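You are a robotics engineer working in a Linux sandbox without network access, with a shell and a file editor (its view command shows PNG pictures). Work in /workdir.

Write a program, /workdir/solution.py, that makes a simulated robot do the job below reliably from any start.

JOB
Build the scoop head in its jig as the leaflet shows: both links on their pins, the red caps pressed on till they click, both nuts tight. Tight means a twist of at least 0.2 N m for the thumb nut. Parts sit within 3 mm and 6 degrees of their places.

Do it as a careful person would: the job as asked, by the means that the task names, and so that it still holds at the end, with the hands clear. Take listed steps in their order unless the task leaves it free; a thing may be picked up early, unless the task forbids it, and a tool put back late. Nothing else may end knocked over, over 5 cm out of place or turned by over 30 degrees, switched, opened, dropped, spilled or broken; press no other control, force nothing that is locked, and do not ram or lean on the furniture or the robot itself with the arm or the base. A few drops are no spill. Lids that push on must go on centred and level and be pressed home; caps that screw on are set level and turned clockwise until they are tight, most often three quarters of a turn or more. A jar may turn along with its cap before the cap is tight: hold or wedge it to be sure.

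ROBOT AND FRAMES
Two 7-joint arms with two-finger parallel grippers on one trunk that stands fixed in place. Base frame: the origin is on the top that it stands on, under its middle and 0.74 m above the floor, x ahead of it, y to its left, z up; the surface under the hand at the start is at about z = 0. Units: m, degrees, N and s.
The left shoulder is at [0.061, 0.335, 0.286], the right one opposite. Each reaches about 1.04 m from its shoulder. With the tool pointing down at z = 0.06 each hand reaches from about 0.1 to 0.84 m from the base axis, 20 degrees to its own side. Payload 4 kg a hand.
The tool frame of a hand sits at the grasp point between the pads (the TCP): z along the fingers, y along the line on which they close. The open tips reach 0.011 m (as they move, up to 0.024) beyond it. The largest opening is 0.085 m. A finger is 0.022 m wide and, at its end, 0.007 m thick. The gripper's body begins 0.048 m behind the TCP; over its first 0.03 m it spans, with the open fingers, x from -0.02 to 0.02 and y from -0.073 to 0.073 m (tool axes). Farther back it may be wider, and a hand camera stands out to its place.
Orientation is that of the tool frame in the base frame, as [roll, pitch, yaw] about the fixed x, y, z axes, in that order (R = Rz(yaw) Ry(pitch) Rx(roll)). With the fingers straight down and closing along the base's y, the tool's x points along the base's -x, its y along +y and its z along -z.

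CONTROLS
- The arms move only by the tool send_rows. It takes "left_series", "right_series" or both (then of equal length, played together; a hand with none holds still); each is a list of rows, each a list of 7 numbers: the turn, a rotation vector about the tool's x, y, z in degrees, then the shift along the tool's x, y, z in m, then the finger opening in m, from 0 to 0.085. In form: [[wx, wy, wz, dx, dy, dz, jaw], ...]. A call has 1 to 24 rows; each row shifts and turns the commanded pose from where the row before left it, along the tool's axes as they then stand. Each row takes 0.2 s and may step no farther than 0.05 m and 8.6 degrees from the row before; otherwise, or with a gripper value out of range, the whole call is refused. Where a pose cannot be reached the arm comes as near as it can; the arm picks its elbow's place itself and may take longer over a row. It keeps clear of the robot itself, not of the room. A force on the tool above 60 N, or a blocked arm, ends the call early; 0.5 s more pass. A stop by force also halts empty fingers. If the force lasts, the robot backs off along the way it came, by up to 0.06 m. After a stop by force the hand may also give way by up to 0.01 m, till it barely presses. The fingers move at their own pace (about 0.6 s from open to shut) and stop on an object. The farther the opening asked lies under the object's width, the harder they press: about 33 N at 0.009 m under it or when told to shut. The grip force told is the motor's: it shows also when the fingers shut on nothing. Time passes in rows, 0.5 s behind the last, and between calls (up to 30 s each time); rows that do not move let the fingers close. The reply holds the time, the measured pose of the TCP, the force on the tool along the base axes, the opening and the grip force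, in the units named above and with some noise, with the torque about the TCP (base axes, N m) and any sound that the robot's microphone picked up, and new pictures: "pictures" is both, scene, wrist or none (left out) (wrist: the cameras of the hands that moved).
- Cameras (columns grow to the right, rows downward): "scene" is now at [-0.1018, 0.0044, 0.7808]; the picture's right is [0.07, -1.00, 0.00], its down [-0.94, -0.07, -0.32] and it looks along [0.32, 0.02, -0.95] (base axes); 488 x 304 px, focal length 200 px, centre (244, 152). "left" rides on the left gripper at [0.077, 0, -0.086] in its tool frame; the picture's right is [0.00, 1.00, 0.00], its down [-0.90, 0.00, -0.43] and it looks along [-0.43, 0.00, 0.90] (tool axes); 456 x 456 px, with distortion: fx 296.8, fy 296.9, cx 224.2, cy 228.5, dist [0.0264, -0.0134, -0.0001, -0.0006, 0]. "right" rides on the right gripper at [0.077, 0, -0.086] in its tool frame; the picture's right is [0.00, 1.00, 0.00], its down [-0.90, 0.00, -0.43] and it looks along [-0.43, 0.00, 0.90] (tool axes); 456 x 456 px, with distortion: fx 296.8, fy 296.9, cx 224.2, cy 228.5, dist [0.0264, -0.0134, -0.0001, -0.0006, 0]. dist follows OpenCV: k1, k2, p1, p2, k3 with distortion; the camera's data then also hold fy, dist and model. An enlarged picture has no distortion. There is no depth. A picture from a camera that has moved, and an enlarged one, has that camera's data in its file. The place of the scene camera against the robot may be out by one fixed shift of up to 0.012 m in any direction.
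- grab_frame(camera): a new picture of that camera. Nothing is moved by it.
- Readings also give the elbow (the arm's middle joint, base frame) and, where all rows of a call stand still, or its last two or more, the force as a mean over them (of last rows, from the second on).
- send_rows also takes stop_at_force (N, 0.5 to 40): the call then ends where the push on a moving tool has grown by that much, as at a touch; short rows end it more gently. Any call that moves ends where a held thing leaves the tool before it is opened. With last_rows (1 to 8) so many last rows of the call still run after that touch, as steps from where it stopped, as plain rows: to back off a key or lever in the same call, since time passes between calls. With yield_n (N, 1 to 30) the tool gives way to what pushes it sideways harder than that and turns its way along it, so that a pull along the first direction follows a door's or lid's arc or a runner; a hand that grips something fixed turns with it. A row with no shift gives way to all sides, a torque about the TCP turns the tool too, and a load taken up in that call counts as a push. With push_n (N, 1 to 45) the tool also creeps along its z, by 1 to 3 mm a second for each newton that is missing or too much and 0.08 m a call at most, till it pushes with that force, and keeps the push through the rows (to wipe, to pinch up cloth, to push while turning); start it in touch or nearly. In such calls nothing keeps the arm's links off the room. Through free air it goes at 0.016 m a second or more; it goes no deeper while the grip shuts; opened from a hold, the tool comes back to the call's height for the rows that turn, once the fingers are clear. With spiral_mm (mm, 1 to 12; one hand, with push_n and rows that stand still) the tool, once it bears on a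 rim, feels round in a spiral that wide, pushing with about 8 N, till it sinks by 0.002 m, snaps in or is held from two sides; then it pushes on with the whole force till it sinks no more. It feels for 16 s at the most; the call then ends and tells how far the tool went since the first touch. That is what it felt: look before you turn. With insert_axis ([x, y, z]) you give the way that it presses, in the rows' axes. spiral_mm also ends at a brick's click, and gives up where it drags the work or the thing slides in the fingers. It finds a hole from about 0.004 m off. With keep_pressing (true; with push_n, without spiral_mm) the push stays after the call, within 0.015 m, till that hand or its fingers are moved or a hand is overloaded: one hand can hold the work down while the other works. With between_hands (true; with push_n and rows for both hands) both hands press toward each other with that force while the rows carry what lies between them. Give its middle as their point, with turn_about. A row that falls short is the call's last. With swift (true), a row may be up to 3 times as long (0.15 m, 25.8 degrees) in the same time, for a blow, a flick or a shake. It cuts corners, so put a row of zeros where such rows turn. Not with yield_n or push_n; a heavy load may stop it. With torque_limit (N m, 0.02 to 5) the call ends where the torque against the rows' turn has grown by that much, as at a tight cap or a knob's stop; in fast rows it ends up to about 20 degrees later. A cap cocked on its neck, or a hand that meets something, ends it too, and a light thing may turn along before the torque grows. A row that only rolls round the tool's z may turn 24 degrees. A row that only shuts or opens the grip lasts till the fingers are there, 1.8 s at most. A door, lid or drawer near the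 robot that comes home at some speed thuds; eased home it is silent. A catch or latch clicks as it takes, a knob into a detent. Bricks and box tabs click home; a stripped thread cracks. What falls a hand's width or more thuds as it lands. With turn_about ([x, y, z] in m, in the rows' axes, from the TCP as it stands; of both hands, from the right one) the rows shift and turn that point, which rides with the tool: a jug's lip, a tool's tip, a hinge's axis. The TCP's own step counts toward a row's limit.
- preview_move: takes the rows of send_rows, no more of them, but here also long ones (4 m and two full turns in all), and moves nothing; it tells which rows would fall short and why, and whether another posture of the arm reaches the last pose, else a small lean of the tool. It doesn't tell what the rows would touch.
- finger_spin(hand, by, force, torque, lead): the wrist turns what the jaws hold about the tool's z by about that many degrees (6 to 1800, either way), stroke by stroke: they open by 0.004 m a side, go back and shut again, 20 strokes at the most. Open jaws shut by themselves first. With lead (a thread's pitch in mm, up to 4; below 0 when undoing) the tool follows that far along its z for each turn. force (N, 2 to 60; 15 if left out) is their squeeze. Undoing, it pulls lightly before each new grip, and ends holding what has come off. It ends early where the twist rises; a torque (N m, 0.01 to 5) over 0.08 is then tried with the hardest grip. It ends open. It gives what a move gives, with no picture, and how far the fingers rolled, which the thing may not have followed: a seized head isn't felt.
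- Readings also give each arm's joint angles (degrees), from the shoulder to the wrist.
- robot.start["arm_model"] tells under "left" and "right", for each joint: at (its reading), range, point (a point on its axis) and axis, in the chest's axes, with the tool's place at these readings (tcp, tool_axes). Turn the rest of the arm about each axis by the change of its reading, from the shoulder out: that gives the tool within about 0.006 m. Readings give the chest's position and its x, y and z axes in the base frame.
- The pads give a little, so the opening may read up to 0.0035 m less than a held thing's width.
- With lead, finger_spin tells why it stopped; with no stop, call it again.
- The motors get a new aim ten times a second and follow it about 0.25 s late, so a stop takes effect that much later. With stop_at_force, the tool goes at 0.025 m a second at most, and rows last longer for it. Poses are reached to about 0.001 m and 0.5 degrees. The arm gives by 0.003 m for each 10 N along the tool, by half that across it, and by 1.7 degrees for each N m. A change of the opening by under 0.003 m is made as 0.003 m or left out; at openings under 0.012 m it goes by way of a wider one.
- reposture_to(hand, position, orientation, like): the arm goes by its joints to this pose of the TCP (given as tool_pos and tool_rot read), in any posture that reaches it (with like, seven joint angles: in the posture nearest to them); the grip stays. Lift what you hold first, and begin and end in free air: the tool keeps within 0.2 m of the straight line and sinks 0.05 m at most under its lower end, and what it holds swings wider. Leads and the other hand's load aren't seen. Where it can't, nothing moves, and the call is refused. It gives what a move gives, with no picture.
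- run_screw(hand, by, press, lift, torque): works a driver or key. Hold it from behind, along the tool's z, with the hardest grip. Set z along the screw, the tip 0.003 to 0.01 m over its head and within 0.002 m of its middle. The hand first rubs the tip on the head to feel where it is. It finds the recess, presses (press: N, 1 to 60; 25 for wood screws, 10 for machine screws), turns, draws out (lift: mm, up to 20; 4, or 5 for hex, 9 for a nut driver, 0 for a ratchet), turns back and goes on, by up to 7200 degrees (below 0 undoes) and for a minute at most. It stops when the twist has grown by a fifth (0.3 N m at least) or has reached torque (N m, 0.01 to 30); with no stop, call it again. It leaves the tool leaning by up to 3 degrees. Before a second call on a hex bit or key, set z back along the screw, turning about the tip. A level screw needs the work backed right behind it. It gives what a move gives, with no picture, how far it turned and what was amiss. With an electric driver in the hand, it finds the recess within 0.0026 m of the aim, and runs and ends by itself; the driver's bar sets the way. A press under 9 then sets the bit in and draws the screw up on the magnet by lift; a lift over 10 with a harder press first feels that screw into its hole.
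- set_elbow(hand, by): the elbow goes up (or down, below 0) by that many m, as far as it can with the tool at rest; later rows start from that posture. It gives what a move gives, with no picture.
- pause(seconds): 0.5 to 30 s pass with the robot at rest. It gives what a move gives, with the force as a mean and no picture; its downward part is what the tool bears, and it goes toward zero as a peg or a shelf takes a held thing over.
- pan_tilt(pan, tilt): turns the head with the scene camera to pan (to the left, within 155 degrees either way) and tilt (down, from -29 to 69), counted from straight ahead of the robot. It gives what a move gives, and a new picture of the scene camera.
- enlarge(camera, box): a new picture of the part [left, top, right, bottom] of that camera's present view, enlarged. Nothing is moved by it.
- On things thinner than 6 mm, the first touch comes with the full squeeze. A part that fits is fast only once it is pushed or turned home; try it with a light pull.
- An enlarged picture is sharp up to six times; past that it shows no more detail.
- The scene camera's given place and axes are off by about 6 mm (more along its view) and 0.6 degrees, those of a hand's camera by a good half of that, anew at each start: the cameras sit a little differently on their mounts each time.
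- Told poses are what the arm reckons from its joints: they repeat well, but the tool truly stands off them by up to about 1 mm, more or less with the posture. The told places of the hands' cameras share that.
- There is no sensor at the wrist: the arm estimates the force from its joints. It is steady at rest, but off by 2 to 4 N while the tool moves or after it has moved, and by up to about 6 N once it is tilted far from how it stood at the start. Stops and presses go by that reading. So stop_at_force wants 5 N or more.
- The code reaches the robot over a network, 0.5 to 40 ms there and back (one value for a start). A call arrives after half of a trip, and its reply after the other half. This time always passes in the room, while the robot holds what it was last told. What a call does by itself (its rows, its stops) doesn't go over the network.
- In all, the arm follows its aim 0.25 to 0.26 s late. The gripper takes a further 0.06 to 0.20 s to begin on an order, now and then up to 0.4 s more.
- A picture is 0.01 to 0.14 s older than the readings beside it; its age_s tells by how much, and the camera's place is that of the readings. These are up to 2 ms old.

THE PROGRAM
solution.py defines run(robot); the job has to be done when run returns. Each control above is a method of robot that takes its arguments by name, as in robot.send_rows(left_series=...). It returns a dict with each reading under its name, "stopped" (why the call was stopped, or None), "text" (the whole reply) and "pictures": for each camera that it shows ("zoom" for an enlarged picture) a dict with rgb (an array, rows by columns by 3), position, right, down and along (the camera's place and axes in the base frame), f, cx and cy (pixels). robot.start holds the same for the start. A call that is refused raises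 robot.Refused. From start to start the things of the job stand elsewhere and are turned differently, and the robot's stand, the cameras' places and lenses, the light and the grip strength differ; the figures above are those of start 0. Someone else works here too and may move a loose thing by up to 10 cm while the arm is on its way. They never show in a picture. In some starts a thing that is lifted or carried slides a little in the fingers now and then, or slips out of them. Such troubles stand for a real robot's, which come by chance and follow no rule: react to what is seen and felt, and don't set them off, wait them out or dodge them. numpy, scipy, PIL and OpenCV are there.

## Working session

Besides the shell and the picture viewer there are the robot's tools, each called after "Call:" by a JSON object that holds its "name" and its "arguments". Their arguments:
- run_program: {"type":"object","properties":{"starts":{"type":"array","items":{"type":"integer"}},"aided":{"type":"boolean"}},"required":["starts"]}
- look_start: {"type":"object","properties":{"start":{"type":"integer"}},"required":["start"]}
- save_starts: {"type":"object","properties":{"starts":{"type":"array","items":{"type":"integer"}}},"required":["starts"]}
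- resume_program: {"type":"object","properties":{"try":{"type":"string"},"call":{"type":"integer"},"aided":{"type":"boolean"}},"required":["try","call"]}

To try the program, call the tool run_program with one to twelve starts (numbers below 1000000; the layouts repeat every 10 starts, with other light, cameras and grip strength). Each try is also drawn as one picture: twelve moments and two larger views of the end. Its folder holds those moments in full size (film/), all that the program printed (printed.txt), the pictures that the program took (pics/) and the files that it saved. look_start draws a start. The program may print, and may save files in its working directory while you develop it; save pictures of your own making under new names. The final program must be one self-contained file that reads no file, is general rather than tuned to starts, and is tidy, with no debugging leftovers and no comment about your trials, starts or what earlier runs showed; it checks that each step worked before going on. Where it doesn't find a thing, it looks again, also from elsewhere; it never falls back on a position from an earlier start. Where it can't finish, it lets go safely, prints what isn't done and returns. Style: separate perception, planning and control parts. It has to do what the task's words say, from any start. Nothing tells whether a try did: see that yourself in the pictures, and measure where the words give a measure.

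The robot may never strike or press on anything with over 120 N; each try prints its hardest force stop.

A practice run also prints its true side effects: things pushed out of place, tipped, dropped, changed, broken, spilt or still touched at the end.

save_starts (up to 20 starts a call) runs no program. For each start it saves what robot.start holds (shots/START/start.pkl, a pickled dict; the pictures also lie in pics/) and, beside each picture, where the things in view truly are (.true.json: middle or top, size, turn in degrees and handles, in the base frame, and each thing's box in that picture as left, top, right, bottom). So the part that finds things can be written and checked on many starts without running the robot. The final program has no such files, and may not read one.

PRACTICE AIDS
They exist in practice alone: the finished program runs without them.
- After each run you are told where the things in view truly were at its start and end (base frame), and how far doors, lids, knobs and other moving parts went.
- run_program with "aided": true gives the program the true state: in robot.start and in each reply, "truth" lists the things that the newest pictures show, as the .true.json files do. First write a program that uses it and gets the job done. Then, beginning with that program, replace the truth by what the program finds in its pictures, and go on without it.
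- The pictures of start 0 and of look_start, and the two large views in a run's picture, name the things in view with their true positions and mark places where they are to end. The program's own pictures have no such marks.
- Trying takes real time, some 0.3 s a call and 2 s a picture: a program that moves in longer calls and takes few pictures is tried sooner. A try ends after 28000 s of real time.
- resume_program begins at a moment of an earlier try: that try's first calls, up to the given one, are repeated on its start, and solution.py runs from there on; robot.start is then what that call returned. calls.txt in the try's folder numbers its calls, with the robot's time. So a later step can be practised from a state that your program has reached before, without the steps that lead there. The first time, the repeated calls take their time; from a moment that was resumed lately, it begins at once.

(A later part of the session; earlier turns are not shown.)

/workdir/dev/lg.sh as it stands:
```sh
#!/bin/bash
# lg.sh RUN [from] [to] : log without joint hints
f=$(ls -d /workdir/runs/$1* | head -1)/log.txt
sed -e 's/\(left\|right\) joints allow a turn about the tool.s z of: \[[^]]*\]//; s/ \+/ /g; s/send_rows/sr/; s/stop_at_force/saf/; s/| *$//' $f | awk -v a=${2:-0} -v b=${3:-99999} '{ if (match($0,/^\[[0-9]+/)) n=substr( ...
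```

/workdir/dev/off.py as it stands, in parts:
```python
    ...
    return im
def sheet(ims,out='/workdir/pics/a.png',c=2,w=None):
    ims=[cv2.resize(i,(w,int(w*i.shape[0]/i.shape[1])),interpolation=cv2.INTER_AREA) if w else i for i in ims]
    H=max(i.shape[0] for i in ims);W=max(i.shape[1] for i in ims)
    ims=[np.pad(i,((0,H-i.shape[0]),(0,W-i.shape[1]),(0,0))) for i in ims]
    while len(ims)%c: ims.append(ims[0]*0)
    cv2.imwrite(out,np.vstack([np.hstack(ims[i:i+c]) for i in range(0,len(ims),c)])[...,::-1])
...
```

View /workdir/runs/031_start69/film.png

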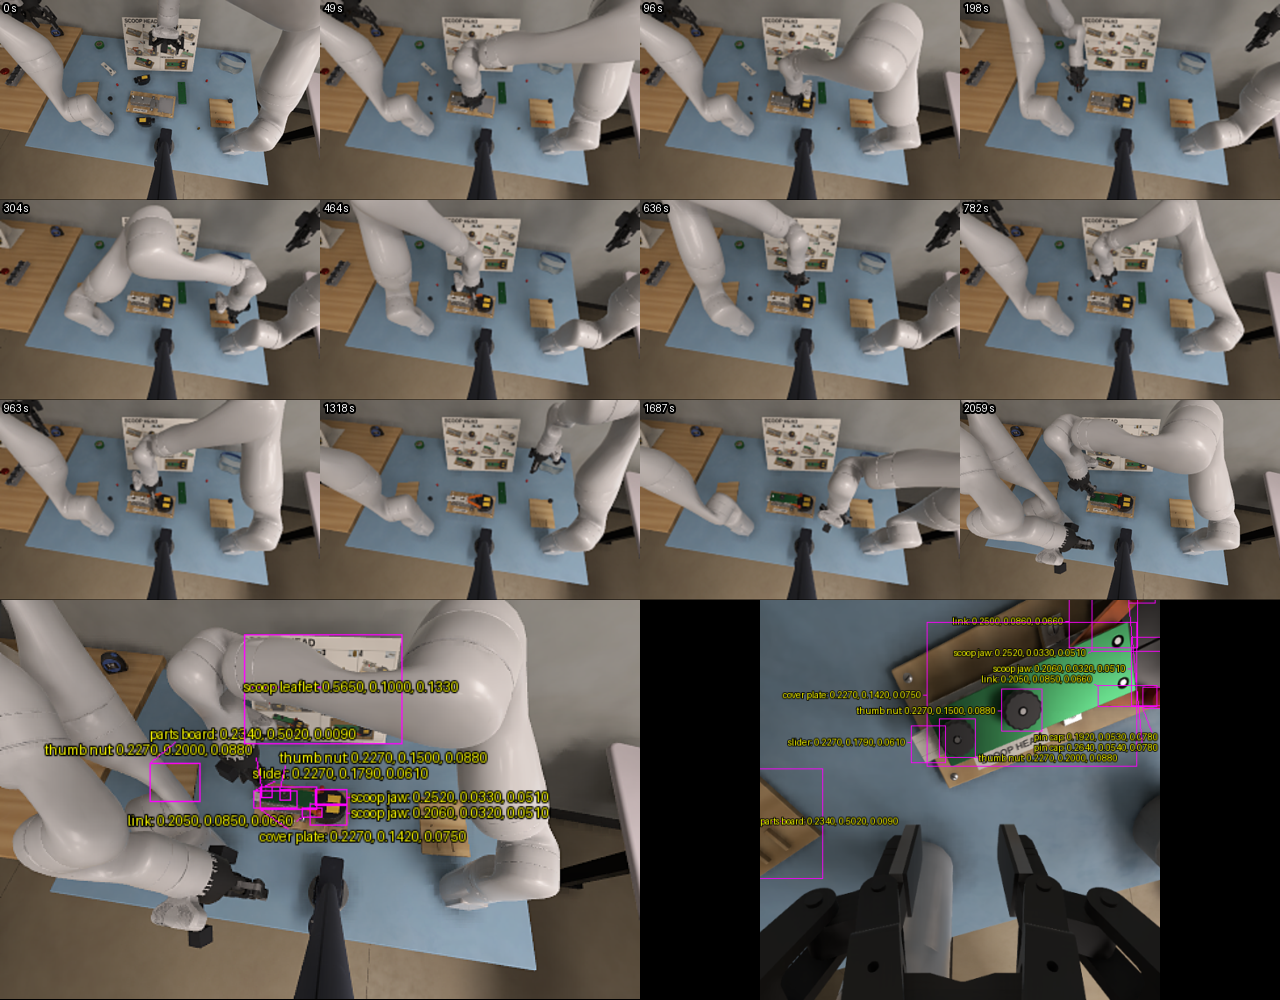

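```bash
cd /workdir; W=230 dev/lg.sh 031_start69 212 300 | grep -v 'update' | head -130
```

```text
[212 420s t=262] . sr l 7 [435.4 427.4 137.9] [-179.8 0. 54.8] w 26.0 F [ 0.5 0. -1.1] 
[212 420s t=262] insert left slider 
[212 420s t=262] aim left slider 
[212 420s t=262] make_way right 
[213 424s t=266] . sr r 11 [ 493.7 -104.4 241. ] [-179.9 0.3 -84.6] w 17.5 F [ 1.7 -0.5 -0.7] 
[214 429s t=268] . sr r 11 [ 434.8 -465.9 341.7] [-179.9 -0.2 -110. ] w 17.5 F [ 0.6 -0.4 0. ] 
[214 429s t=268] make_way -> True 9.5s
[215 433s t=271] . sr l 12 [227.6 174.3 137.6] [-179.9 0. 90.1] w 26.0 F [ 1.2 0.6 -0.6] 
[216 434s t=272] . pause r {'seconds': 0.5} [ 434.9 -465.6 341.7] [-179.8 -0.2 -110. ] w 17.5 F [ 0. -0.9 0.1] 
[217 436s t=272] look_at_load left
[218 437s t=272] fit_held slider [218] (228.1,124.0,112.5 yaw -89.8 lean 0.4) d [ 0.18 0.02 0.15 -0.01 -0.28 0.08] sup 0.92
[218 437s t=272] fit jig [217, 218] (227.6,75.8,0.1 yaw -89.9 lean 0.1) d [-0.4 0.13 -0.38 -0.02 -0.01 -0.04] sup 0.85
[219 438s t=273] . sr l 1 [226.8 175.6 137.4] [-179.8 0.1 90.1] w 26.0 F [ 1.8 -0.5 -0.3] 
[220 440s t=274] . sr l 2 [227.8 174.3 125.5] [179.7 -0.5 90.1] w 26.0 F [-0.1 -0.9 0. ] 
[221 441s t=275] . sr l 1 [227.6 175.7 125.3] [-179.8 0.1 90.1] w 26.0 F [ 0.3 -0.1 -0.1] 
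[221 441s t=275] slide_on left slider (227.5,175.2,77.1 yaw 90.0 lean 179.8)
[222 446s t=278] . sr l 18 {'saf': 8} [228.3 175.5 96.5] [-179.8 0.1 90.1] w 26.0 F [ 0.6 -0.9 1. ] | stopped in row 12 (left hand): the force on the tool changed by as much as was asked; the commanded pose now lies on the row's l
[223 447s t=279] . sr l 2 {'push_n': 6} [228.7 175.4 96.4] [-179.7 0.1 90. ] w 26.0 F [-1. -0.7 7.4] 
[224 449s t=280] . sr l 2 {'push_n': 6} [228.6 175.4 96.4] [-179.8 0.1 90.1] w 26.0 F [ 0.6 -0.4 4.2] 
[225 450s t=281] . sr l 2 {'push_n': 6} [227.4 175.3 96.4] [-179.9 0.1 90.1] w 26.0 F [1.4 1.3 2.9] 
[226 452s t=282] . sr l 2 {'push_n': 6} [227.6 174.8 96.4] [-179.8 0.1 90.1] w 26.0 F [1. 2.6 6.6] 
[227 453s t=282] . sr l 2 {'push_n': 6} [228.4 176.3 96.5] [-179.8 0.1 90. ] w 26.0 F [-0.8 -1.7 5.8] 
[228 454s t=283] . sr l 2 {'push_n': 6} [229.6 176.1 96.4] [-179.6 0.1 90. ] w 26.0 F [-2.5 -0.1 6.6] 
[229 457s t=284] . sr l 2 {'push_n': 6} [229. 174. 96.4] [-179.7 0.1 90.1] w 26.0 F [-0.2 2.2 6.4] 
[230 459s t=285] . sr l 2 {'push_n': 6} [228. 173.4 96.5] [-179.9 0.1 90.2] w 26.0 F [1.8 0. 5.8] 
[231 461s t=286] . sr l 2 {'push_n': 6} [227.4 173.9 96.5] [-180. 0.2 90.1] w 26.0 F [ 2.1 -1.7 4.8] 
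[232 463s t=287] . sr l 2 {'push_n': 6} [226.7 177.7 94.1] [-179.8 0.1 90.1] w 26.0 F [ 0.1 -0.8 0.1] 
[233 466s t=289] . sr l 7 {'saf': 12} [227.1 177.7 77.4] [-179.8 0.1 90.1] w 26.0 F [-0.5 0.1 10.8] 
[234 468s t=290] . sr l 1 [227.1 177.7 77.4] [-179.8 0.1 90.1] w 26.0 F [-0.1 -0.3 7.5] 
[235 470s t=291] . sr l 7 {'saf': 7} [227.3 175.3 77.3] [-179.9 0.1 90.1] w 26.0 F [1.6 0.3 4. ] | stopped in row 3 (left hand): the force on the tool changed by as much as was asked; the commanded pose now lies on the row's line,
[236 473s t=293] . sr l 1 [227.2 175.4 77.3] [-179.8 0.1 90.1] w 32.8 F [ 1.2 -0.3 -0.1] 
[237 474s t=294] . sr l 4 [226.8 175.3 91.5] [-179.9 0.1 90.1] w 32.8 F [-0.7 -0.2 -0.4] 
[238 476s t=295] . sr l 3 [227.1 175.8 135.3] [-179.9 0.1 90.1] w 32.8 F [ 0.5 -0.1 -1.2] 
[238 476s t=295] seen_in_place left slider
[239 477s t=296] . sr l 1 [232.8 138.1 140.3] [-179.8 -0.1 90.1] w 32.8 F [ 0.3 0.6 -0.2] 
[240 478s t=297] . pause r {'seconds': 0.5} [ 434.9 -465.6 341.6] [-179.8 -0.2 -110. ] w 17.5 F [-0.1 -0.9 0. ] 
[241 480s t=297] fit jig [241] (227.5,74.5,0.1 yaw -89.9 lean 0.1) d [ 1.32 -0.05 -0. 0. 0. 0.01] sup 0.91
[241 480s t=297] fit left jaw [241] (241.8,74.4,21.6 yaw -89.1 lean 0.1) d [ 0.09 0. 0.11 0. -0. 0.27] sup 0.93
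[241 480s t=297] fit right jaw [241] (213.4,74.3,21.6 yaw -90.0 lean 0.1) d [ 0.11 -0.01 0.12 0. -0. -0.11] sup 0.96
[241 480s t=297] fit slider [241] (227.2,121.6,52.1 yaw -89.7 lean 0.1) d [-2.03 -0.28 -0. 0. 0. 0.23] sup 0.76
[241 480s t=297] fit slider [241] (227.1,121.7,52.0 yaw -89.7 lean 0.1) d [-0.06 -0.05 -0.03 0.01 0.05 -0.03] sup 0.74
[241 480s t=297] seen_in_place -> True 3.7s
[241 480s t=297] === STEP left link
[241 480s t=297] search jig
[241 480s t=297] search link
[241 480s t=297] choose (-12.8,24.3,61.0 yaw 20.1 lean 0.0)
[241 481s t=297] choose -> left link at (176.0,-298.1,16.1 yaw 93.7 lean 0.1) grasp (175.2,-284.8,44.1 yaw 93.7 lean 165.0) open 23.4 merit 5 direct False onward False rest 0 goal (216.3,-107.4,0.0 yaw 120.0 lean 0.0) 0.9s
[241 481s t=297] calibrate left
[241 481s t=297] look_at_part left 
[242 485s t=301] . sr l 11 [ 180.9 -273.1 158.3] [-179.9 14.7 93.7] w 32.8 F [ 0.1 -0.3 0. ] 
[243 486s t=302] . pause r {'seconds': 0.5} [ 434.9 -465.6 341.7] [-179.8 -0.2 -110. ] w 17.5 F [ 0.1 -0.9 0. ] 
[245 489s t=302] fit_loose link [245] (176.2,-302.1,15.2 yaw 94.1 lean 0.0) d [0.03 0.09 0.22 0.07 0.17 0.02] sup 0.99
[245 489s t=302] choose (-12.8,24.3,61.0 yaw 20.1 lean 0.0) left
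[245 490s t=302] choose -> left link at (176.2,-302.1,15.2 yaw 94.1 lean 0.0) grasp (175.2,-288.8,43.2 yaw 94.1 lean 165.0) open 23.4 merit 2 direct False onward False rest 0 goal (136.4,-67.1,0.0 yaw 150.0 lean 0.0) 1.0s
[245 490s t=302] pick left 
[246 492s t=304] . sr l 1 [ 175.3 -289.3 138. ] [-179.8 15. 94.2] w 23.5 F [-0.1 0.3 0. ] 
[247 494s t=306] . sr l 4 [ 175.1 -289. 59.3] [-179.8 14.9 94.2] w 23.5 F [0.5 0.6 0.3] 
[248 495s t=306] . pause r {'seconds': 0.5} [ 434.9 -465.6 341.6] [-179.9 -0.2 -110. ] w 17.5 F [ 0. -1.1 0. ] 
[249 497s t=306] fit_loose link [249] (175.9,-302.3,15.0 yaw 94.1 lean 0.0) d [-0.19 0.34 -0.12 0. -0. 0.02] sup 0.95
[249 497s t=306] fit_loose link [249, 245] (176.1,-302.3,15.0 yaw 94.1 lean 0.0) d [ 0.03 -0.24 -0.06 0. 0.01 -0.02] sup 0.88
[250 498s t=307] . sr l 1 [ 175.3 -288.4 58.4] [-179.8 14.9 94.2] w 23.5 F [ 0.9 -0.3 0.6] 
[251 499s t=308] . sr l 1 [ 175.4 -288.8 59.8] [-179.8 15. 94.2] w 23.5 F [ 0.8 -0.5 -0.2] 
[252 500s t=309] . sr l 1 [ 175.4 -289. 58.7] [-179.8 14.9 94.2] w 23.5 F [0.3 0.5 0.9] 
[253 501s t=310] . sr l 4 {'saf': 8} [ 175.1 -288.9 42.7] [-179.8 14.9 94.2] w 23.5 F [1.5 0.2 0.7] 
[254 503s t=311] . sr l 1 [ 174.9 -288.9 43.2] [179.8 15.2 94.2] w 11.5 F [ 1.1 -0.1 -0.5] 
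[255 505s t=312] . sr l 3 [ 175.1 -288.4 51.3] [179.8 15.2 94.2] w 11.5 F [-0.3 -1. -1.5] 
[256 508s t=314] . sr l 6 [ 175. -289.3 140.7] [179.8 15.2 94.1] w 11.5 F [ 1. -0.3 -0.9] 
[256 508s t=314] put_down left (136.4,-67.1,0.0 yaw 150.0 lean 0.0)
[257 513s t=317] . sr l 10 [ 168.6 -179.3 140.2] [179.9 5.9 31.9] w 11.5 F [ 0. -1.4 0.5] 
[258 518s t=319] . sr l 10 [148.1 -73.8 139.6] [179.8 15.1 -29.9] w 11.5 F [ 0.4 -0.2 0. ] 
[259 520s t=320] . pause r {'seconds': 0.5} [ 434.9 -465.6 341.6] [-179.8 -0.2 -110. ] w 17.5 F [ 0. -0.9 -0.1] 
[260 522s t=320] look_at_load left
[261 524s t=320] fit_held link [261] (136.3,-67.3,111.5 yaw 150.4 lean 0.4) d [ 0.23 0.03 -0.26 -0.07 0.25 0.22] sup 0.93
[262 527s t=322] . sr l 5 [148.3 -73.2 53. ] [-179.8 15.4 -30.2] w 11.5 F [ 0. -0.5 1.9] 
[263 529s t=323] . sr l 4 {'saf': 8} [148.4 -73.3 36.7] [-179.8 15.4 -30.2] w 11.5 F [ 0. -0.5 0.9] 
[264 533s t=326] . sr l 8 {'saf': 6} [148.4 -73.1 28.1] [-179.8 15.4 -30.2] w 11.5 F [0. 0.7 5.3] 
[265 534s t=327] . sr l 1 [148.4 -73. 28.1] [-179.8 15.4 -30.2] w 19.2 F [ 0. -1.2 0.4] 
[266 536s t=328] . sr l 5 [149.1 -73.5 41.9] [-179.8 15.4 -30.2] w 19.2 F [ 0.5 0. -0.6] 
[267 538s t=330] . sr l 5 [148.9 -73.7 138.4] [-179.8 15.3 -30.2] w 19.2 F [ 0.2 -0.1 -1.3] 
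[267 538s t=330] search link
[267 538s t=330] choose (-12.8,24.3,61.0 yaw 20.1 lean 0.0)
[267 538s t=330] choose -> left link at (136.4,-67.1,0.0 yaw 150.0 lean 0.0) grasp (126.9,-61.6,26.0 yaw -30.0 lean 180.0) open 23.4 merit 32 direct True onward False rest 0 goal (251.8,87.4,61.1 yaw -69.8 lean 0.1) 0.0s
[267 538s t=330] calibrate left
[267 538s t=330] look_at_part left 
[268 539s t=331] . sr l 2 [112.7 -57.8 141.2] [-179.8 0.2 -29.9] w 19.2 F [ 1. -0.7 -0.2] 
[269 540s t=332] . pause r {'seconds': 0.5} [ 434.9 -465.5 341.7] [-179.8 -0.2 -110. ] w 17.5 F [ 0.1 -0.9 -0.1] 
[271 543s t=332] fit_loose link [271] (136.5,-66.4,-0.1 yaw 149.8 lean 0.0) d [-0.03 0.01 0.54 0.01 -0.08 -0.04] sup 0.99
[271 543s t=332] choose (-12.8,24.3,61.0 yaw 20.1 lean 0.0) left
[271 543s t=332] choose -> left link at (136.5,-66.4,-0.1 yaw 149.8 lean 0.0) grasp (127.0,-60.9,25.9 yaw -30.2 lean 180.0) open 23.4 merit 31 direct True onward False rest 0 goal (251.8,87.4,61.1 yaw -69.8 lean 0.1) 0.0s
[271 543s t=332] pick left 
[272 544s t=334] . sr l 1 [127.6 -60.7 136.8] [179.9 0. -30.5] w 23.2 F [-0.4 -0.3 0.5] 
[273 546s t=335] . sr l 5 [126.7 -61.2 42.1] [180. 0.2 -30. ] w 23.2 F [ 0.6 -0.1 0.7] 
[274 548s t=336] . pause r {'seconds': 0.5} [ 434.9 -465.6 341.6] [-179.8 -0.2 -110. ] w 17.5 F [-0.1 -0.9 -0.2] 
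[275 549s t=336] fit_loose link [275] (136.3,-66.3,-0.2 yaw 149.7 lean 0.0) d [ 0.21 -0. -0.07 -0. 0. -0.06] sup 0.99
[275 549s t=336] fit_loose link [275, 271] (136.4,-66.3,-0.1 yaw 149.8 lean 0.0) d [-0.12 0. 0.1 -0. 0.01 0.03] sup 1.0
[276 550s t=337] . sr l 1 [126.7 -61.4 42.4] [180. 0.2 -30. ] w 23.2 F [ 0.4 -0.2 0.5] 
[277 552s t=338] . sr l 4 {'saf': 8} [126.6 -61.3 25.9] [180. 0.2 -30. ] w 23.2 F [ 0. -1. 0.1] 
[278 554s t=339] . sr l 1 [127. -61.1 25.6] [-179.8 -0.1 -30.2] w 11.5 F [ 1. -0.6 0.3] 
[279 555s t=340] . sr l 3 [126.7 -60.5 33.9] [-179.8 -0.1 -30.3] w 11.5 F [ 1.4 -0.8 -0.9] 
[280 559s t=342] . sr l 7 [126.3 -60.2 138.5] [-179.8 -0.1 -30.2] w 11.5 F [-0.1 -0.5 -1.6] 
[280 559s t=342] insert left left link 
[280 559s t=342] aim left left link 
[281 562s t=344] . sr l 7 [261.8 102.8 136.3] [179.7 -0.2 -69.8] w 11.5 F [ 0.3 -1.5 -0.5] 
[282 563s t=345] . pause r {'seconds': 0.5} [ 434.9 -465.6 341.6] [-179.8 -0.2 -110. ] w 17.5 F [-0.1 -1. -0.1] 
[283 564s t=345] look_at_load left
[284 566s t=345] fit_held link [284] (265.8,91.6,110.8 yaw -69.6 lean 0.4) d [ 0.66 0.12 0.11 -0.04 -0.03 0.18] sup 0.94
[284 566s t=345] fit jig [283, 284] (227.8,74.6,0.6 yaw -89.9 lean 0.1) d [-0.11 0.28 0.49 0.01 0.02 0.07] sup 0.88
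[284 566s t=345] fit left jaw [283, 284] (241.9,74.7,22.1 yaw -89.4 lean 0.1) d [-0.15 -0.12 0.02 0.01 -0.01 -0.37] sup 0.91
[284 566s t=345] fit right jaw [283, 284] (213.4,74.5,22.2 yaw -90.4 lean 0.1) d [-0.11 -0.3 0.07 0.02 -0.01 -0.49] sup 0.92
[284 566s t=345] fit slider [283, 284] (227.6,121.8,52.5 yaw -89.4 lean 0.1) d [-0.08 0.17 -0.01 0. 0. 0.21] sup 0.56
[285 567s t=346] . sr l 1 [248.5 98.9 138. ] [-179.7 -0.2 -70.2] w 11.5 F [ 1.2 -0.4 0.1] 
[286 570s t=348] . sr l 4 [247.6 97.8 107.6] [179.8 0. -70.6] w 11.5 F [ 0.6 -0.1 1. ] 
[287 571s t=348] . sr l 1 [247.5 97.8 107.6] [179.8 0. -70. ] w 11.5 F [0.6 0.2 0. ] 
[287 571s t=348] slide_on left left link (248.0,98.4,87.2 yaw -70.3 lean 179.9)
[288 574s t=350] . sr l 8 {'saf': 8} [247.3 97.6 95.5] [179.8 0. -70. ] w 11.5 F [-0.5 0.1 0.1] | stopped in row 7 (left hand): the force on the tool changed by as much as was asked; the commanded pose now lies on the row's line, 
[289 575s t=351] . sr l 2 {'push_n': 6} [248.3 97.4 95.1] [179.8 0.3 -70. ] w 11.5 F [-2.7 -0.9 8.2] 
[290 576s t=352] . sr l 2 {'push_n': 6} [248.1 97.5 95.2] [-180. 0.2 -70.1] w 11.5 F [0.2 0. 6. ] 
[291 578s t=353] . sr l 2 {'push_n': 6} [247.2 97.1 95.1] [-180. 0.1 -70.1] w 11.5 F [1.7 0.4 5.2] 
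[292 580s t=354] . sr l 2 {'push_n': 6} [247.3 96.9 94.9] [179.9 0.4 -70. ] w 11.5 F [0.4 1.4 8.7] 
[293 582s t=355] . sr l 2 {'push_n': 6} [247.4 97.6 95.2] [179.8 0. -70. ] w 11.5 F [ 0.5 -2.6 5.1] 
[294 584s t=356] . sr l 2 {'push_n': 6} [249. 98. 95.2] [179.7 0.4 -70. ] w 11.5 F [-2. -0.1 7.2] 
[295 586s t=356] . sr l 2 {'push_n': 6} [248.4 97. 95.1] [180. 0.4 -70.1] w 11.5 F [0.7 3. 5.6] 
[296 589s t=357] . sr l 2 {'push_n': 6} [247.1 96. 95.1] [-179.9 0.3 -70.1] w 11.5 F [2. 1.8 7.3] 
[297 591s t=358] . sr l 2 {'push_n': 6} [246.5 96.2 95.2] [180. 0. -70.1] w 11.5 F [ 1.4 -1.9 6.7] 
[298 593s t=359] . sr l 2 {'push_n': 6} [246.4 97.7 95.2] [179.9 0. -70. ] w 11.5 F [-1.2 -2.3 7.4] 
[299 595s t=360] . sr l 2 {'push_n': 6} [248.5 99.4 95. ] [179.8 0.1 -70.1] w 11.5 F [-0.8 -1.6 5.5] 
[300 596s t=361] . sr l 2 {'push_n': 6} [249.7 98.6 94.8] [179.7 0.4 -70.2] w 11.5 F [-2.8 0.3 6.9] 
```

```bash
cd /workdir; W=200 dev/lg.sh 031_start66 | grep 'STEP\|!!\|heard' | head -70
```

```text
[16 18s t=0] === STEP left jaw
[63 124s t=72] === STEP right jaw
[114 237s t=142] === STEP front bush
[143 284s t=173] === STEP back bush
[200 405s t=245] === STEP slider
[279 554s t=334] !! Trouble the slider slipped out
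[279 554s t=334] === STEP slider
[339 698s t=427] . sr l 7 [314.8 -37.3 141.6] [179.1 -0.1 -53.9] w 0.0 F [ 0.1 0.9 -1.3] | heard: thud stopped in row 7 (left hand): the held thing left the tool; the commanded pose is now the measure
[339 698s t=427] !! Trouble the slider slipped out
[339 698s t=427] === STEP slider
[520 1088s t=648] !! Trouble the slider did not go on
[536 1125s t=675] === STEP slider
[639 1298s t=779] !! Trouble the slider did not go on
[651 1317s t=798] === STEP slider
[769 1535s t=931] !! Trouble the slider did not go on
[781 1560s t=949] === STEP slider
[846 1631s t=1018] !! Trouble the slider slipped out
[853 1641s t=1032] === STEP slider
[874 1662s t=1044] !! Trouble the slider is not where it seemed to be
[925 1741s t=1123] === STEP left link
[953 1773s t=1153] === STEP right link
[983 1818s t=1185] === STEP left cap
[996 1837s t=1198] !! Trouble the fingers met something at the cap
[998 1840s t=1200] === STEP left cap
[1009 1854s t=1210] !! Trouble the fingers met something at the cap
[1011 1857s t=1212] === STEP left cap
[1022 1871s t=1222] !! Trouble the fingers met something at the cap
[1027 1883s t=1231] === STEP left cap
[1040 1901s t=1245] !! Trouble the fingers met something at the cap
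[1042 1903s t=1247] === STEP left cap
[1066 1956s t=1273] . sr l 4 {'saf': 12} [ 359.4 -200. 100.6] [-179.9 -0.2 -45.1] w 13.9 F [-2.3 7.3 13.7] | heard: snap
[1072 1965s t=1279] === STEP right cap
[1096 2022s t=1312] . sr r 4 {'saf': 12} [ 308.2 -251.4 97.3] [-179.9 0.1 -43.3] w 13.9 F [-2.1 2.1 13.3] | heard: snap
[1102 2031s t=1318] === STEP cover
[1143 2097s t=1366] !! Trouble the cover slipped out
[1143 2097s t=1366] === STEP cover
[1278 2266s t=1481] !! Trouble the cover did not go on
[1290 2294s t=1502] === STEP cover
[1305 2311s t=1516] !! Trouble the cover slipped out
[1307 2317s t=1521] === STEP cover
[1354 2380s t=1559] !! Trouble the jig is not where it was
[1364 2398s t=1573] === STEP cover
[1406 2466s t=1626] === STEP front nut
[1444 2757s t=1850] === STEP back nut
```

View /workdir/runs/031_start66/film.png

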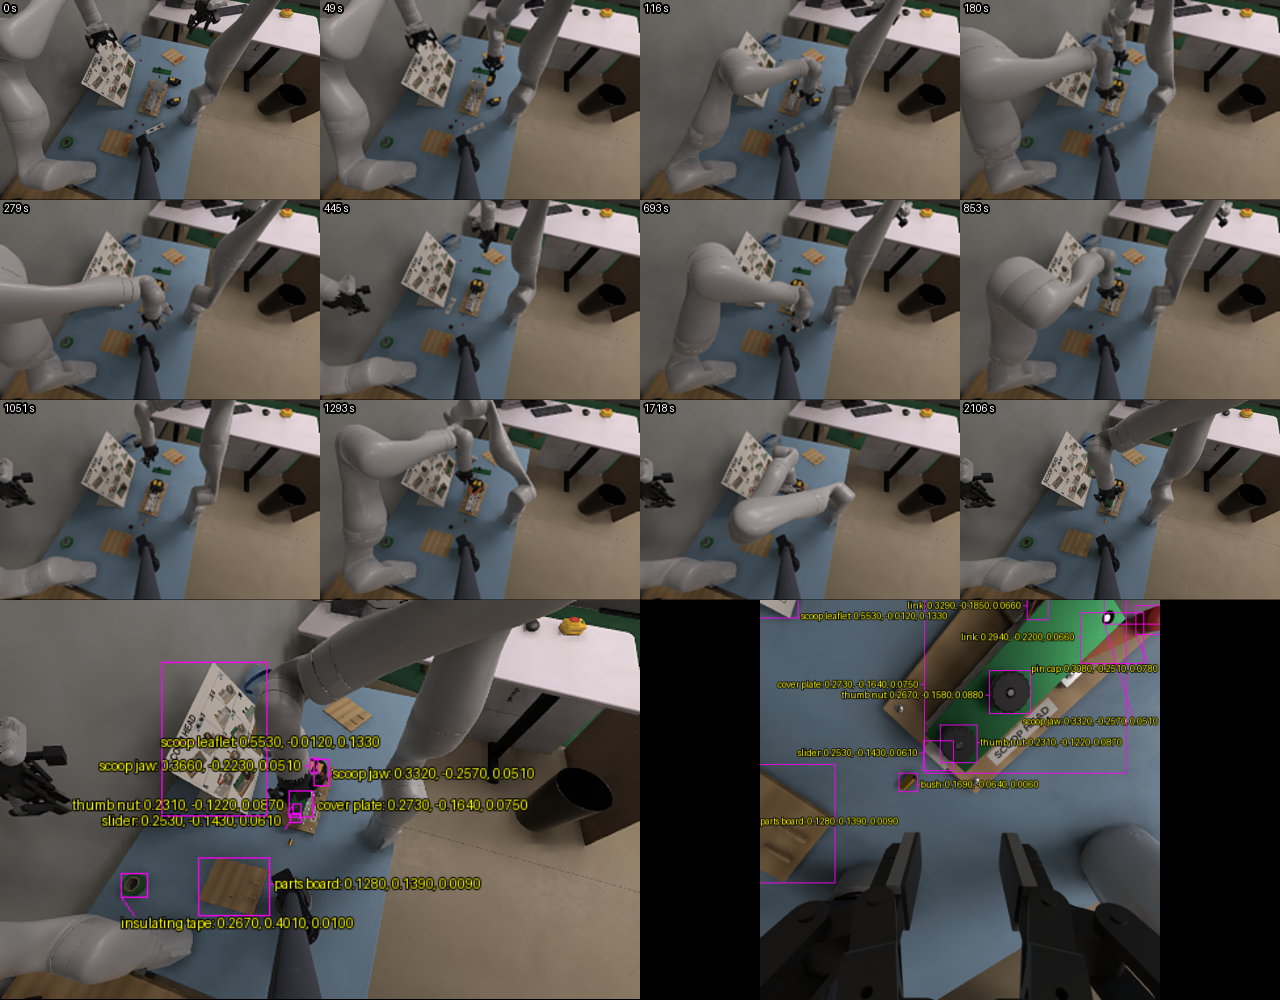

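```bash
cd /workdir; W=230 dev/lg.sh 031_start66 143 200 | grep -v 'update' | head -130; ls runs/031_start66/ov | awk -F_ '$1>=143 && $1<=200' | tr '\n' ' '
```

```text
[143 284s t=173] fit jig [143] (318.5,-210.3,0.5 yaw -45.0 lean 0.0) d [ 0.03 0.32 -0.05 -0. -0. 0.1 ] sup 0.98
[143 284s t=173] fit left jaw [143] (328.6,-200.2,21.9 yaw -43.7 lean 0.0) d [ 0.02 0.15 0.02 -0.01 0. 0. ] sup 0.78
[143 284s t=173] fit right jaw [143] (308.6,-220.2,21.8 yaw -46.4 lean 0.0) d [ 0.09 -0.06 0.02 0. 0.01 -0. ] sup 0.6
[143 284s t=173] fit bush [143] (265.2,-156.8,52.2 yaw -45.0 lean 0.0) d [-0.53 0.15 -0.4 0.02 -0.01 -0.01] sup 0.85
[143 284s t=173] seen_in_place -> True 4.0s
[143 284s t=173] === STEP back bush
[143 284s t=173] search jig
[143 284s t=173] search bush
[143 284s t=173] choose (-125.0,0.0,52.0 yaw 0.0 lean 0.0)
[143 284s t=173] choose -> right bush at (439.9,-308.5,-1.3 yaw -0.0 lean 0.1) grasp (439.9,-308.5,28.1 yaw -0.0 lean 179.9) open 24.0 merit 33 direct True onward False rest 0 goal (230.1,-122.0,52.6 yaw -45.0 lean 0.0) 0.2s
[143 284s t=173] calibrate right
[143 284s t=173] look_at_part right 
[144 288s t=177] . sr r 11 [ 424.1 -311.7 147.3] [179.9 -0.1 0.2] w 23.6 F [ 0. -0.9 1.6] 
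[145 289s t=178] . pause r {'seconds': 0.5} [ 424. -311.6 147.3] [179.9 -0.1 0.2] w 23.6 F [ 0.1 -0.9 1.5] 
[147 291s t=178] fit_loose bush [147] (438.8,-307.7,-0.5 yaw 0.0 lean 0.0) d [ 0.41 -0.01 1.45 -0.09 0.05 0. ] sup 0.97
[147 291s t=178] choose (-125.0,0.0,52.0 yaw 0.0 lean 0.0) right
[147 292s t=178] choose -> right bush at (438.8,-307.7,-0.5 yaw 0.0 lean 0.0) grasp (438.8,-307.7,28.9 yaw 0.0 lean 180.0) open 24.0 merit 33 direct True onward False rest 0 goal (230.1,-122.0,52.6 yaw -45.0 lean 0.0) 0.2s
[147 292s t=178] pick right 
[148 293s t=180] . sr r 1 [ 438.1 -308.1 136.3] [179.9 -0.1 0.2] w 23.6 F [ 0.3 -0.1 1.6] 
[149 296s t=181] . sr r 5 [ 438.6 -306.5 53. ] [-179.8 0.3 -0.3] w 23.6 F [ 0. -1. 2.1] 
[150 297s t=182] . pause r {'seconds': 0.5} [ 438.5 -306.6 52.9] [-179.8 0.3 -0.3] w 23.6 F [ 0.1 -0.8 1.9] 
[151 298s t=182] fit_loose bush [151] (438.9,-307.9,-0.5 yaw 0.0 lean 0.0) d [ 0.11 -0.22 -0. 0. 0. -0. ] sup 0.99
[151 298s t=182] fit_loose bush [151, 147] (438.8,-307.9,-0.7 yaw 0.0 lean 0.0) d [-0.15 0.09 -0.22 -0. -0. 0. ] sup 0.96
[152 299s t=183] . sr r 1 [ 438.6 -308. 52.8] [-180. -0.2 0.2] w 23.6 F [-0.2 -0.5 0.7] 
[153 301s t=185] . sr r 5 {'saf': 8} [ 438.3 -308.3 28.5] [179.9 -0.1 0.2] w 23.6 F [ 0.2 -0.1 1.6] 
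[154 302s t=186] . sr r 1 [ 438.2 -308.3 28.5] [179.9 -0.1 0.2] w 11.2 F [0.2 0. 1.6] 
[155 304s t=187] . sr r 2 [ 438.7 -307.8 36.3] [179.9 -0.2 0.2] w 11.2 F [ 0.3 -0.9 -0.8] 
[156 309s t=189] . sr r 7 [ 439.4 -308.1 140.4] [-180. -0.1 0.2] w 11.2 F [ 0.6 -0.8 -0.9] 
[156 309s t=189] insert right back bush 
[156 309s t=189] aim right back bush 
[156 309s t=189] make_way left 
[157 312s t=191] . sr l 3 [ 242.5 -130.7 260.7] [-179.7 0.3 -45.2] w 17.7 F [ 0.4 -0.2 0.5] 
[158 318s t=194] . sr l 14 [162.6 74.5 259.1] [-179.8 0. -158.8] w 17.7 F [-0.8 0.6 1.5] 
[159 324s t=197] . sr l 9 [335.1 329.2 261.1] [180. 0. -89.8] w 17.7 F [-1.1 0.8 -0.8] 
[160 327s t=199] . sr l 1 [349.4 331.5 260. ] [180. 0. -89.8] w 17.7 F [-1.7 0.3 0.1] 
[160 327s t=199] make_way -> True 17.4s
[161 332s t=201] . sr r 10 [ 230. -121.2 140.7] [179.8 0.2 -45.1] w 11.2 F [ 1.2 -1.2 -0.1] 
[162 334s t=202] . pause r {'seconds': 0.5} [ 230.2 -121.2 140.7] [179.8 0.1 -45. ] w 11.2 F [ 1.2 -1.4 -0.3] 
[163 336s t=202] look_at_load right
[164 337s t=202] fit_held bush [164] (227.4,-117.4,109.8 yaw -45.1 lean 4.7) d [-5.15 0.73 -1.69 -0.02 4.58 0. ] sup 0.82
[164 337s t=202] fit jig [163, 164] (319.9,-210.5,-0.2 yaw -45.1 lean 0.0) d [ 1.1 0.78 -0.73 -0.01 -0.06 -0.16] sup 0.92
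[165 340s t=204] . sr r 2 [ 232.8 -123.8 143.3] [180. -4.6 -45. ] w 11.2 F [-1.4 -1. -0.8] 
[166 342s t=205] . sr r 2 [ 232.7 -123.8 131. ] [179.9 -4.6 -45.4] w 11.2 F [-0.9 -1. 1.9] 
[167 343s t=205] . sr r 1 [ 232.8 -123.9 130.9] [179.9 -4.6 -44.9] w 11.2 F [-0.6 -1.1 1.8] 
[167 343s t=205] slide_on right back bush (232.6,-123.9,82.9 yaw -45.1 lean 175.4)
[168 345s t=207] . sr r 18 {'saf': 8} [ 232.8 -123.2 123.2] [179.9 -4.6 -44.9] w 11.2 F [-1.2 -1.5 2.6] | stopped in row 5 (right hand): the force on the tool changed by as much as was asked; the commanded pose now lies on the row
[169 347s t=208] . sr r 2 {'push_n': 6} [ 233.4 -123.1 123.4] [179.8 -4.5 -44.9] w 11.2 F [-2.8 -2.1 5.1] 
[170 348s t=209] . sr r 2 {'push_n': 6} [ 233.4 -123.2 123.4] [180. -4.5 -44.9] w 11.2 F [-1.2 -0.5 4.5] 
[171 350s t=210] . sr r 2 {'push_n': 6} [ 233.2 -123.3 123.4] [-179.8 -4.6 -44.9] w 11.2 F [ 1. -0.9 6.9] 
[172 351s t=211] . sr r 2 {'push_n': 6} [ 233.7 -124. 123.5] [-180. -4.4 -44.9] w 11.2 F [-2. 0.1 4.4] 
[173 353s t=212] . sr r 2 {'push_n': 6} [ 232.5 -123.3 123.5] [-180. -4.6 -44.9] w 11.2 F [ 0.7 -2.5 4.3] 
[174 355s t=212] . sr r 2 {'push_n': 6} [ 233.3 -122.7 123.6] [179.8 -4.5 -44.9] w 11.2 F [-2.5 -1.8 4.2] 
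[175 358s t=213] . sr r 2 {'push_n': 6} [ 234.5 -123.3 123.4] [-180. -4.3 -44.8] w 11.2 F [-4.2 0.9 6.4] 
[176 360s t=214] . sr r 2 {'push_n': 6} [ 234.7 -124.4 123.5] [-179.7 -4.4 -44.9] w 11.2 F [-0.3 2.4 5.3] 
[177 362s t=215] . sr r 2 {'push_n': 6} [ 233.2 -124.9 123.6] [-179.8 -4.6 -45. ] w 11.2 F [ 2.4 -0.6 6.6] 
[178 363s t=216] . sr r 2 {'push_n': 6} [ 231.7 -123.7 123.5] [-180. -4.7 -44.9] w 11.2 F [ 2.6 -3.1 7.5] 
[179 365s t=217] . sr r 2 {'push_n': 6} [ 231.4 -122.9 123.4] [179.6 -4.6 -44.9] w 11.2 F [-1.1 -4.4 7.6] 
[180 366s t=218] . sr r 2 {'push_n': 6} [ 234.2 -121.8 123.3] [179.8 -4.4 -44.9] w 11.2 F [-3.1 -2.1 3.9] 
[181 368s t=219] . sr r 2 {'push_n': 6} [ 236.1 -122.5 123.3] [-180. -4.3 -44.8] w 11.2 F [-3.7 1.1 6.1] 
[182 370s t=220] . sr r 2 {'push_n': 6} [ 235.3 -126.9 121.5] [179.9 -4.6 -44.9] w 11.2 F [-0.1 -0.1 0.8] 
[183 376s t=223] . sr r 14 {'saf': 12} [ 235.8 -127.9 79.5] [179.8 -4.6 -44.9] w 11.2 F [ 2.6 -3.4 2.9] 
[184 377s t=224] . sr r 1 [ 236. -127.5 79.2] [179.8 -4.6 -44.9] w 18.3 F [ 0.6 -1.4 1.6] 
[185 379s t=226] . sr r 5 [ 236.5 -127.5 95.8] [179.9 -4.6 -44.9] w 18.3 F [ 0.4 0. -0.4] 
[186 380s t=227] . sr r 3 [ 236.4 -127.5 137.4] [179.9 -4.6 -44.9] w 18.3 F [ 0.9 -0.8 -0.6] 
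[186 380s t=227] seen_in_place right back bush
[187 381s t=228] . sr r 2 [202.9 -97.4 143.2] [179.8 -4.8 -44.9] w 18.3 F [ 1.4 -2.2 1.6] 
[188 382s t=229] . pause r {'seconds': 0.5} [203. -97.6 143.4] [179.8 -4.6 -44.9] w 18.3 F [ 1.5 -2.2 1.5] 
[189 383s t=229] fit jig [189] (319.8,-210.5,-0.3 yaw -45.1 lean 0.0) d [-0.04 -0.06 -0.13 -0. -0.01 0.01] sup 0.98
[189 383s t=229] fit left jaw [189] (329.9,-200.4,21.0 yaw -43.9 lean 0.1) d [0. 0. 0. 0. 0. 0.] sup 0.0
[189 383s t=229] fit right jaw [189] (309.8,-220.4,21.0 yaw -46.5 lean 0.0) d [0. 0. 0. 0. 0. 0.] sup 0.0
[189 383s t=229] fit bush [189] (231.1,-121.4,51.7 yaw -45.1 lean 0.1) d [-0.68 0.02 0.13 0.01 -0.01 -0. ] sup 0.47
[190 384s t=231] . sr r 7 [ 194.4 -127.9 143.5] [179.8 -4.6 5.4] w 18.3 F [0. 0.2 0. ] 
[191 386s t=232] . pause r {'seconds': 0.5} [ 194.3 -127.6 143.6] [179.8 -4.6 5.3] w 18.3 F [0.2 0.3 0.3] 
[192 386s t=232] fit jig [192] (319.3,-210.2,-0.3 yaw -45.1 lean 0.1) d [-0.61 -0.15 0.09 -0. -0. 0.01] sup 0.91
[192 386s t=232] fit left jaw [192] (329.2,-200.2,21.1 yaw -44.7 lean 0.1) d [-0.02 -0.11 -0. 0. -0. -0.85] sup 0.92
[192 386s t=232] fit right jaw [192] (309.1,-220.2,21.1 yaw -47.9 lean 0.0) d [ 0.04 -0.18 0.06 0.01 0. -1.33] sup 0.6
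[192 387s t=232] fit bush [192] (230.4,-121.6,51.6 yaw -45.1 lean 0.1) d [-0.45 -0.39 -0.02 -0.01 -0.05 -0. ] sup 0.4
[193 390s t=235] . sr r 13 [231.9 -83.8 143.9] [-180. -4.8 -95. ] w 18.3 F [-1.3 -1.4 -0.1] 
[194 392s t=236] . pause r {'seconds': 0.5} [232. -83.9 143.9] [179.9 -4.7 -95.2] w 18.3 F [-0.5 -1. 0.1] 
[195 394s t=236] fit jig [195] (320.0,-210.6,-0.5 yaw -45.1 lean 0.1) d [ 0.84 0.18 -0.22 -0. -0. -0. ] sup 0.91
[195 394s t=236] fit left jaw [195] (330.1,-200.5,21.0 yaw -43.6 lean 0.1) d [ 0.04 0.15 0.06 -0.01 0. 1.09] sup 0.86
[195 394s t=236] fit right jaw [195] (309.8,-220.7,20.9 yaw -47.4 lean 0.0) d [ 0.01 -0.04 0. 0. 0. 0.46] sup 0.93
[195 394s t=236] fit bush [195] (232.0,-121.3,51.5 yaw -45.1 lean 0.1) d [-0.36 0.67 0.09 -0.02 0. -0. ] sup 0.42
[195 394s t=236] seen_in_place -> False 14.4s
[196 397s t=238] . sr r 7 [ 235.8 -127.8 137.6] [179.8 -4.5 -44.8] w 18.3 F [-0.4 0.2 0.1] 
[196 397s t=238] press right back bush 
[197 398s t=239] . sr r 1 [ 235.7 -128. 137.6] [179.8 -4.5 -44.8] w 8.7 F [0. 0.3 0.1] 
[198 402s t=243] . sr r 16 {'saf': 12} [ 236.2 -128.4 94.6] [179.8 -4.5 -44.9] w 8.7 F [-0.9 -0.5 2.7] | stopped in row 16 (right hand): the force on the tool changed by as much as was asked; the commanded pose now lies on the row
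[198 402s t=243] press -> -0.23121704417924605 4.7s
[199 403s t=244] . sr r 2 [ 236.3 -128.8 103.1] [179.9 -4.5 -44.8] w 8.7 F [-0.2 -0.4 -0.6] 
[200 405s t=245] . sr r 2 [ 236. -128.7 136.8] [179.9 -4.5 -44.8] w 8.7 F [ 0.7 -0.4 -0.8] 
[200 405s t=245] === STEP slider
[200 405s t=245] search jig
[200 405s t=245] search slider
[200 405s t=245] choose (-49.0,0.0,52.0 yaw 0.0 lean 0.0)
[200 405s t=245] choose -> left slider at (91.7,-149.3,1.0 yaw -92.9 lean 0.1) grasp (94.2,-99.4,27.0 yaw -92.9 lean 179.9) open 38.2 merit 36 direct True onward False rest 0 goal (285.4,-175.9,51.5 yaw -45.1 lean 0.1) 0.0s
[200 405s t=245] calibrate left
[200 405s t=245] look_at_part left 
[200 405s t=245] make_way right 
0143_bush.png 0143_jig.png 0143_left_jaw.png 0143_right_jaw.png 0146_scene.png 0147_bush.png 0151_bush.png 0164_bush.png 0164_jig.png 0189_bush.png 0189_jig.png 0189_left_jaw.png 0189_right_jaw.png 0192_bush.png 0192_jig.png 0192_left_jaw.png 0192_right_jaw.png 0195_bush.png 0195_jig.png 0195_left_jaw.png 0195_right_jaw.png 
```

```bash
cd /workdir; cat > dev/sheet.py <<'EOF'
import sys,cv2,numpy as np
fs=sys.argv[2:]; S=int(sys.argv[1])
ims=[]
for f in fs:
    im=cv2.imread(f); im=cv2.resize(im,(S,S),interpolation=cv2.INTER_AREA if im.shape[0]>S else cv2.INTER_CUBIC)
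    cv2.putText(im,f.split('/')[-1],(4,16),0,.5,(0,255,255),1); ims.append(im)
n=max(1,min(len(ims),1500//S))
while len(ims)%n: ims.append(np.zeros((S,S,3),np.uint8))
cv2.imwrite('/workdir/pics/a.png',np.vstack([np.hstack(ims[i:i+n]) for i in range(0,len(ims),n)]))
EOF
d=runs/031_start66; python3 dev/sheet.py 480 $d/ov/0164_bush.png $d/pics/164_zoom.png $d/ov/0189_bush.png $d/ov/0192_bush.png $d/ov/0195_bush.png $d/pics/163_zoom.png
```

```text
[ WARN:0@0.020] global loadsave.cpp:275 findDecoder imread_('runs/031_start66/pics/164_zoom.png'): can't open/read file: check file path/integrity
Traceback (most recent call last):
  File "/workdir/dev/sheet.py", line 5, in <module>
    im=cv2.imread(f); im=cv2.resize(im,(S,S),interpolation=cv2.INTER_AREA if im.shape[0]>S else cv2.INTER_CUBIC)
                                                                             ^^^^^^^^
AttributeError: 'NoneType' object has no attribute 'shape'
```

View /workdir/pics/a.png

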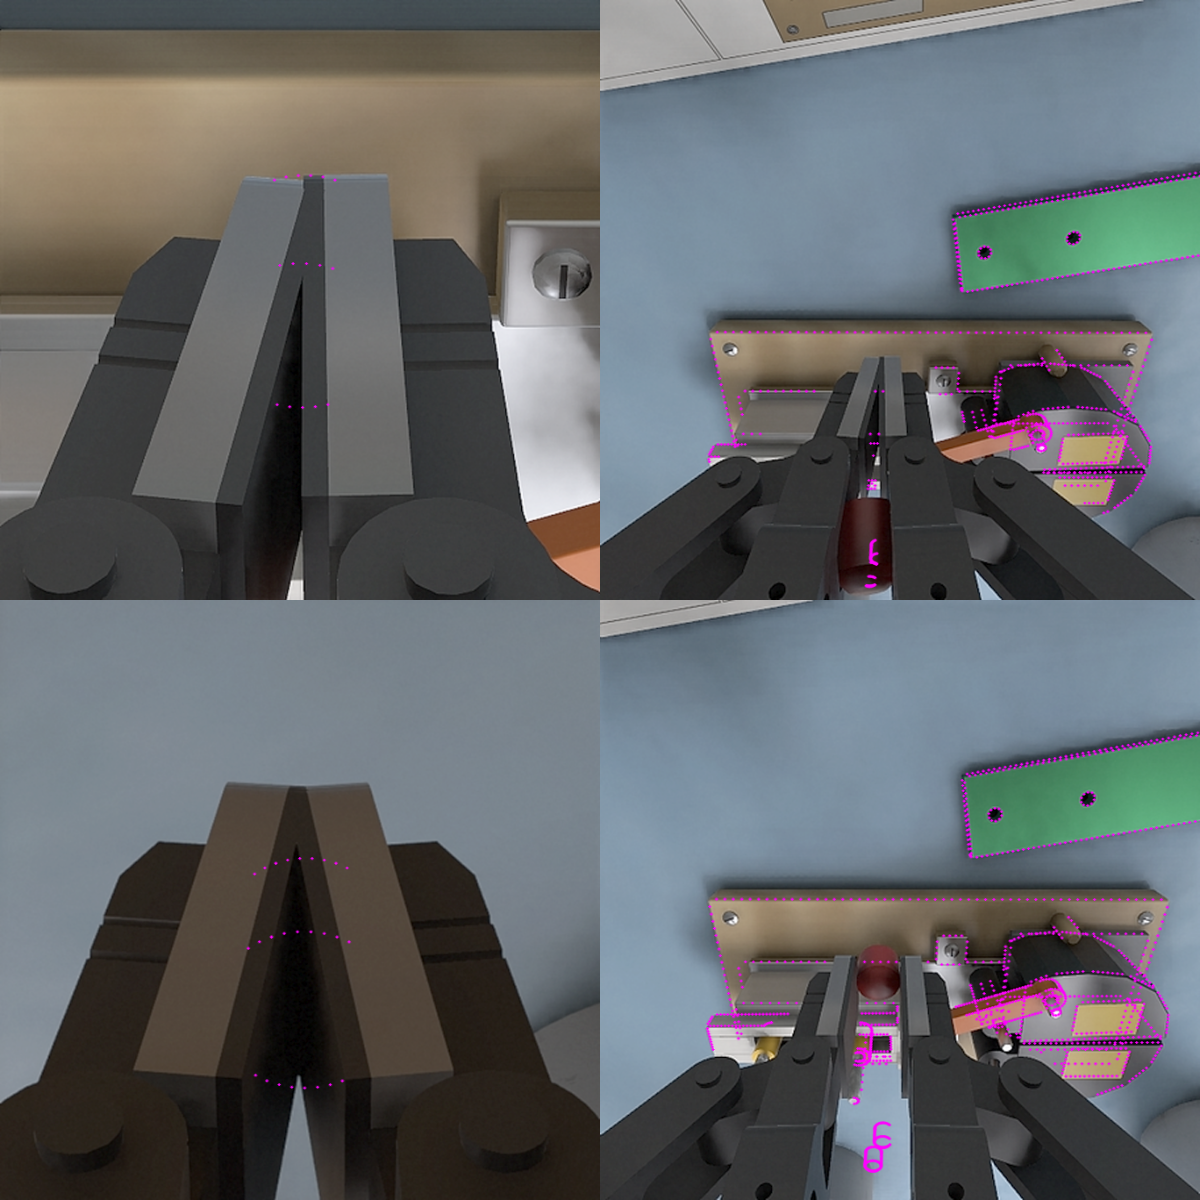

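```bash
cd /workdir; d=runs/031_start66; python3 dev/sheet.py 480 $d/ov/0164_bush.png $d/ov/0164_jig.png $d/ov/0189_bush.png $d/ov/0192_bush.png $d/ov/0195_bush.png $d/ov/0151_bush.png
```

```text
(no output)
```

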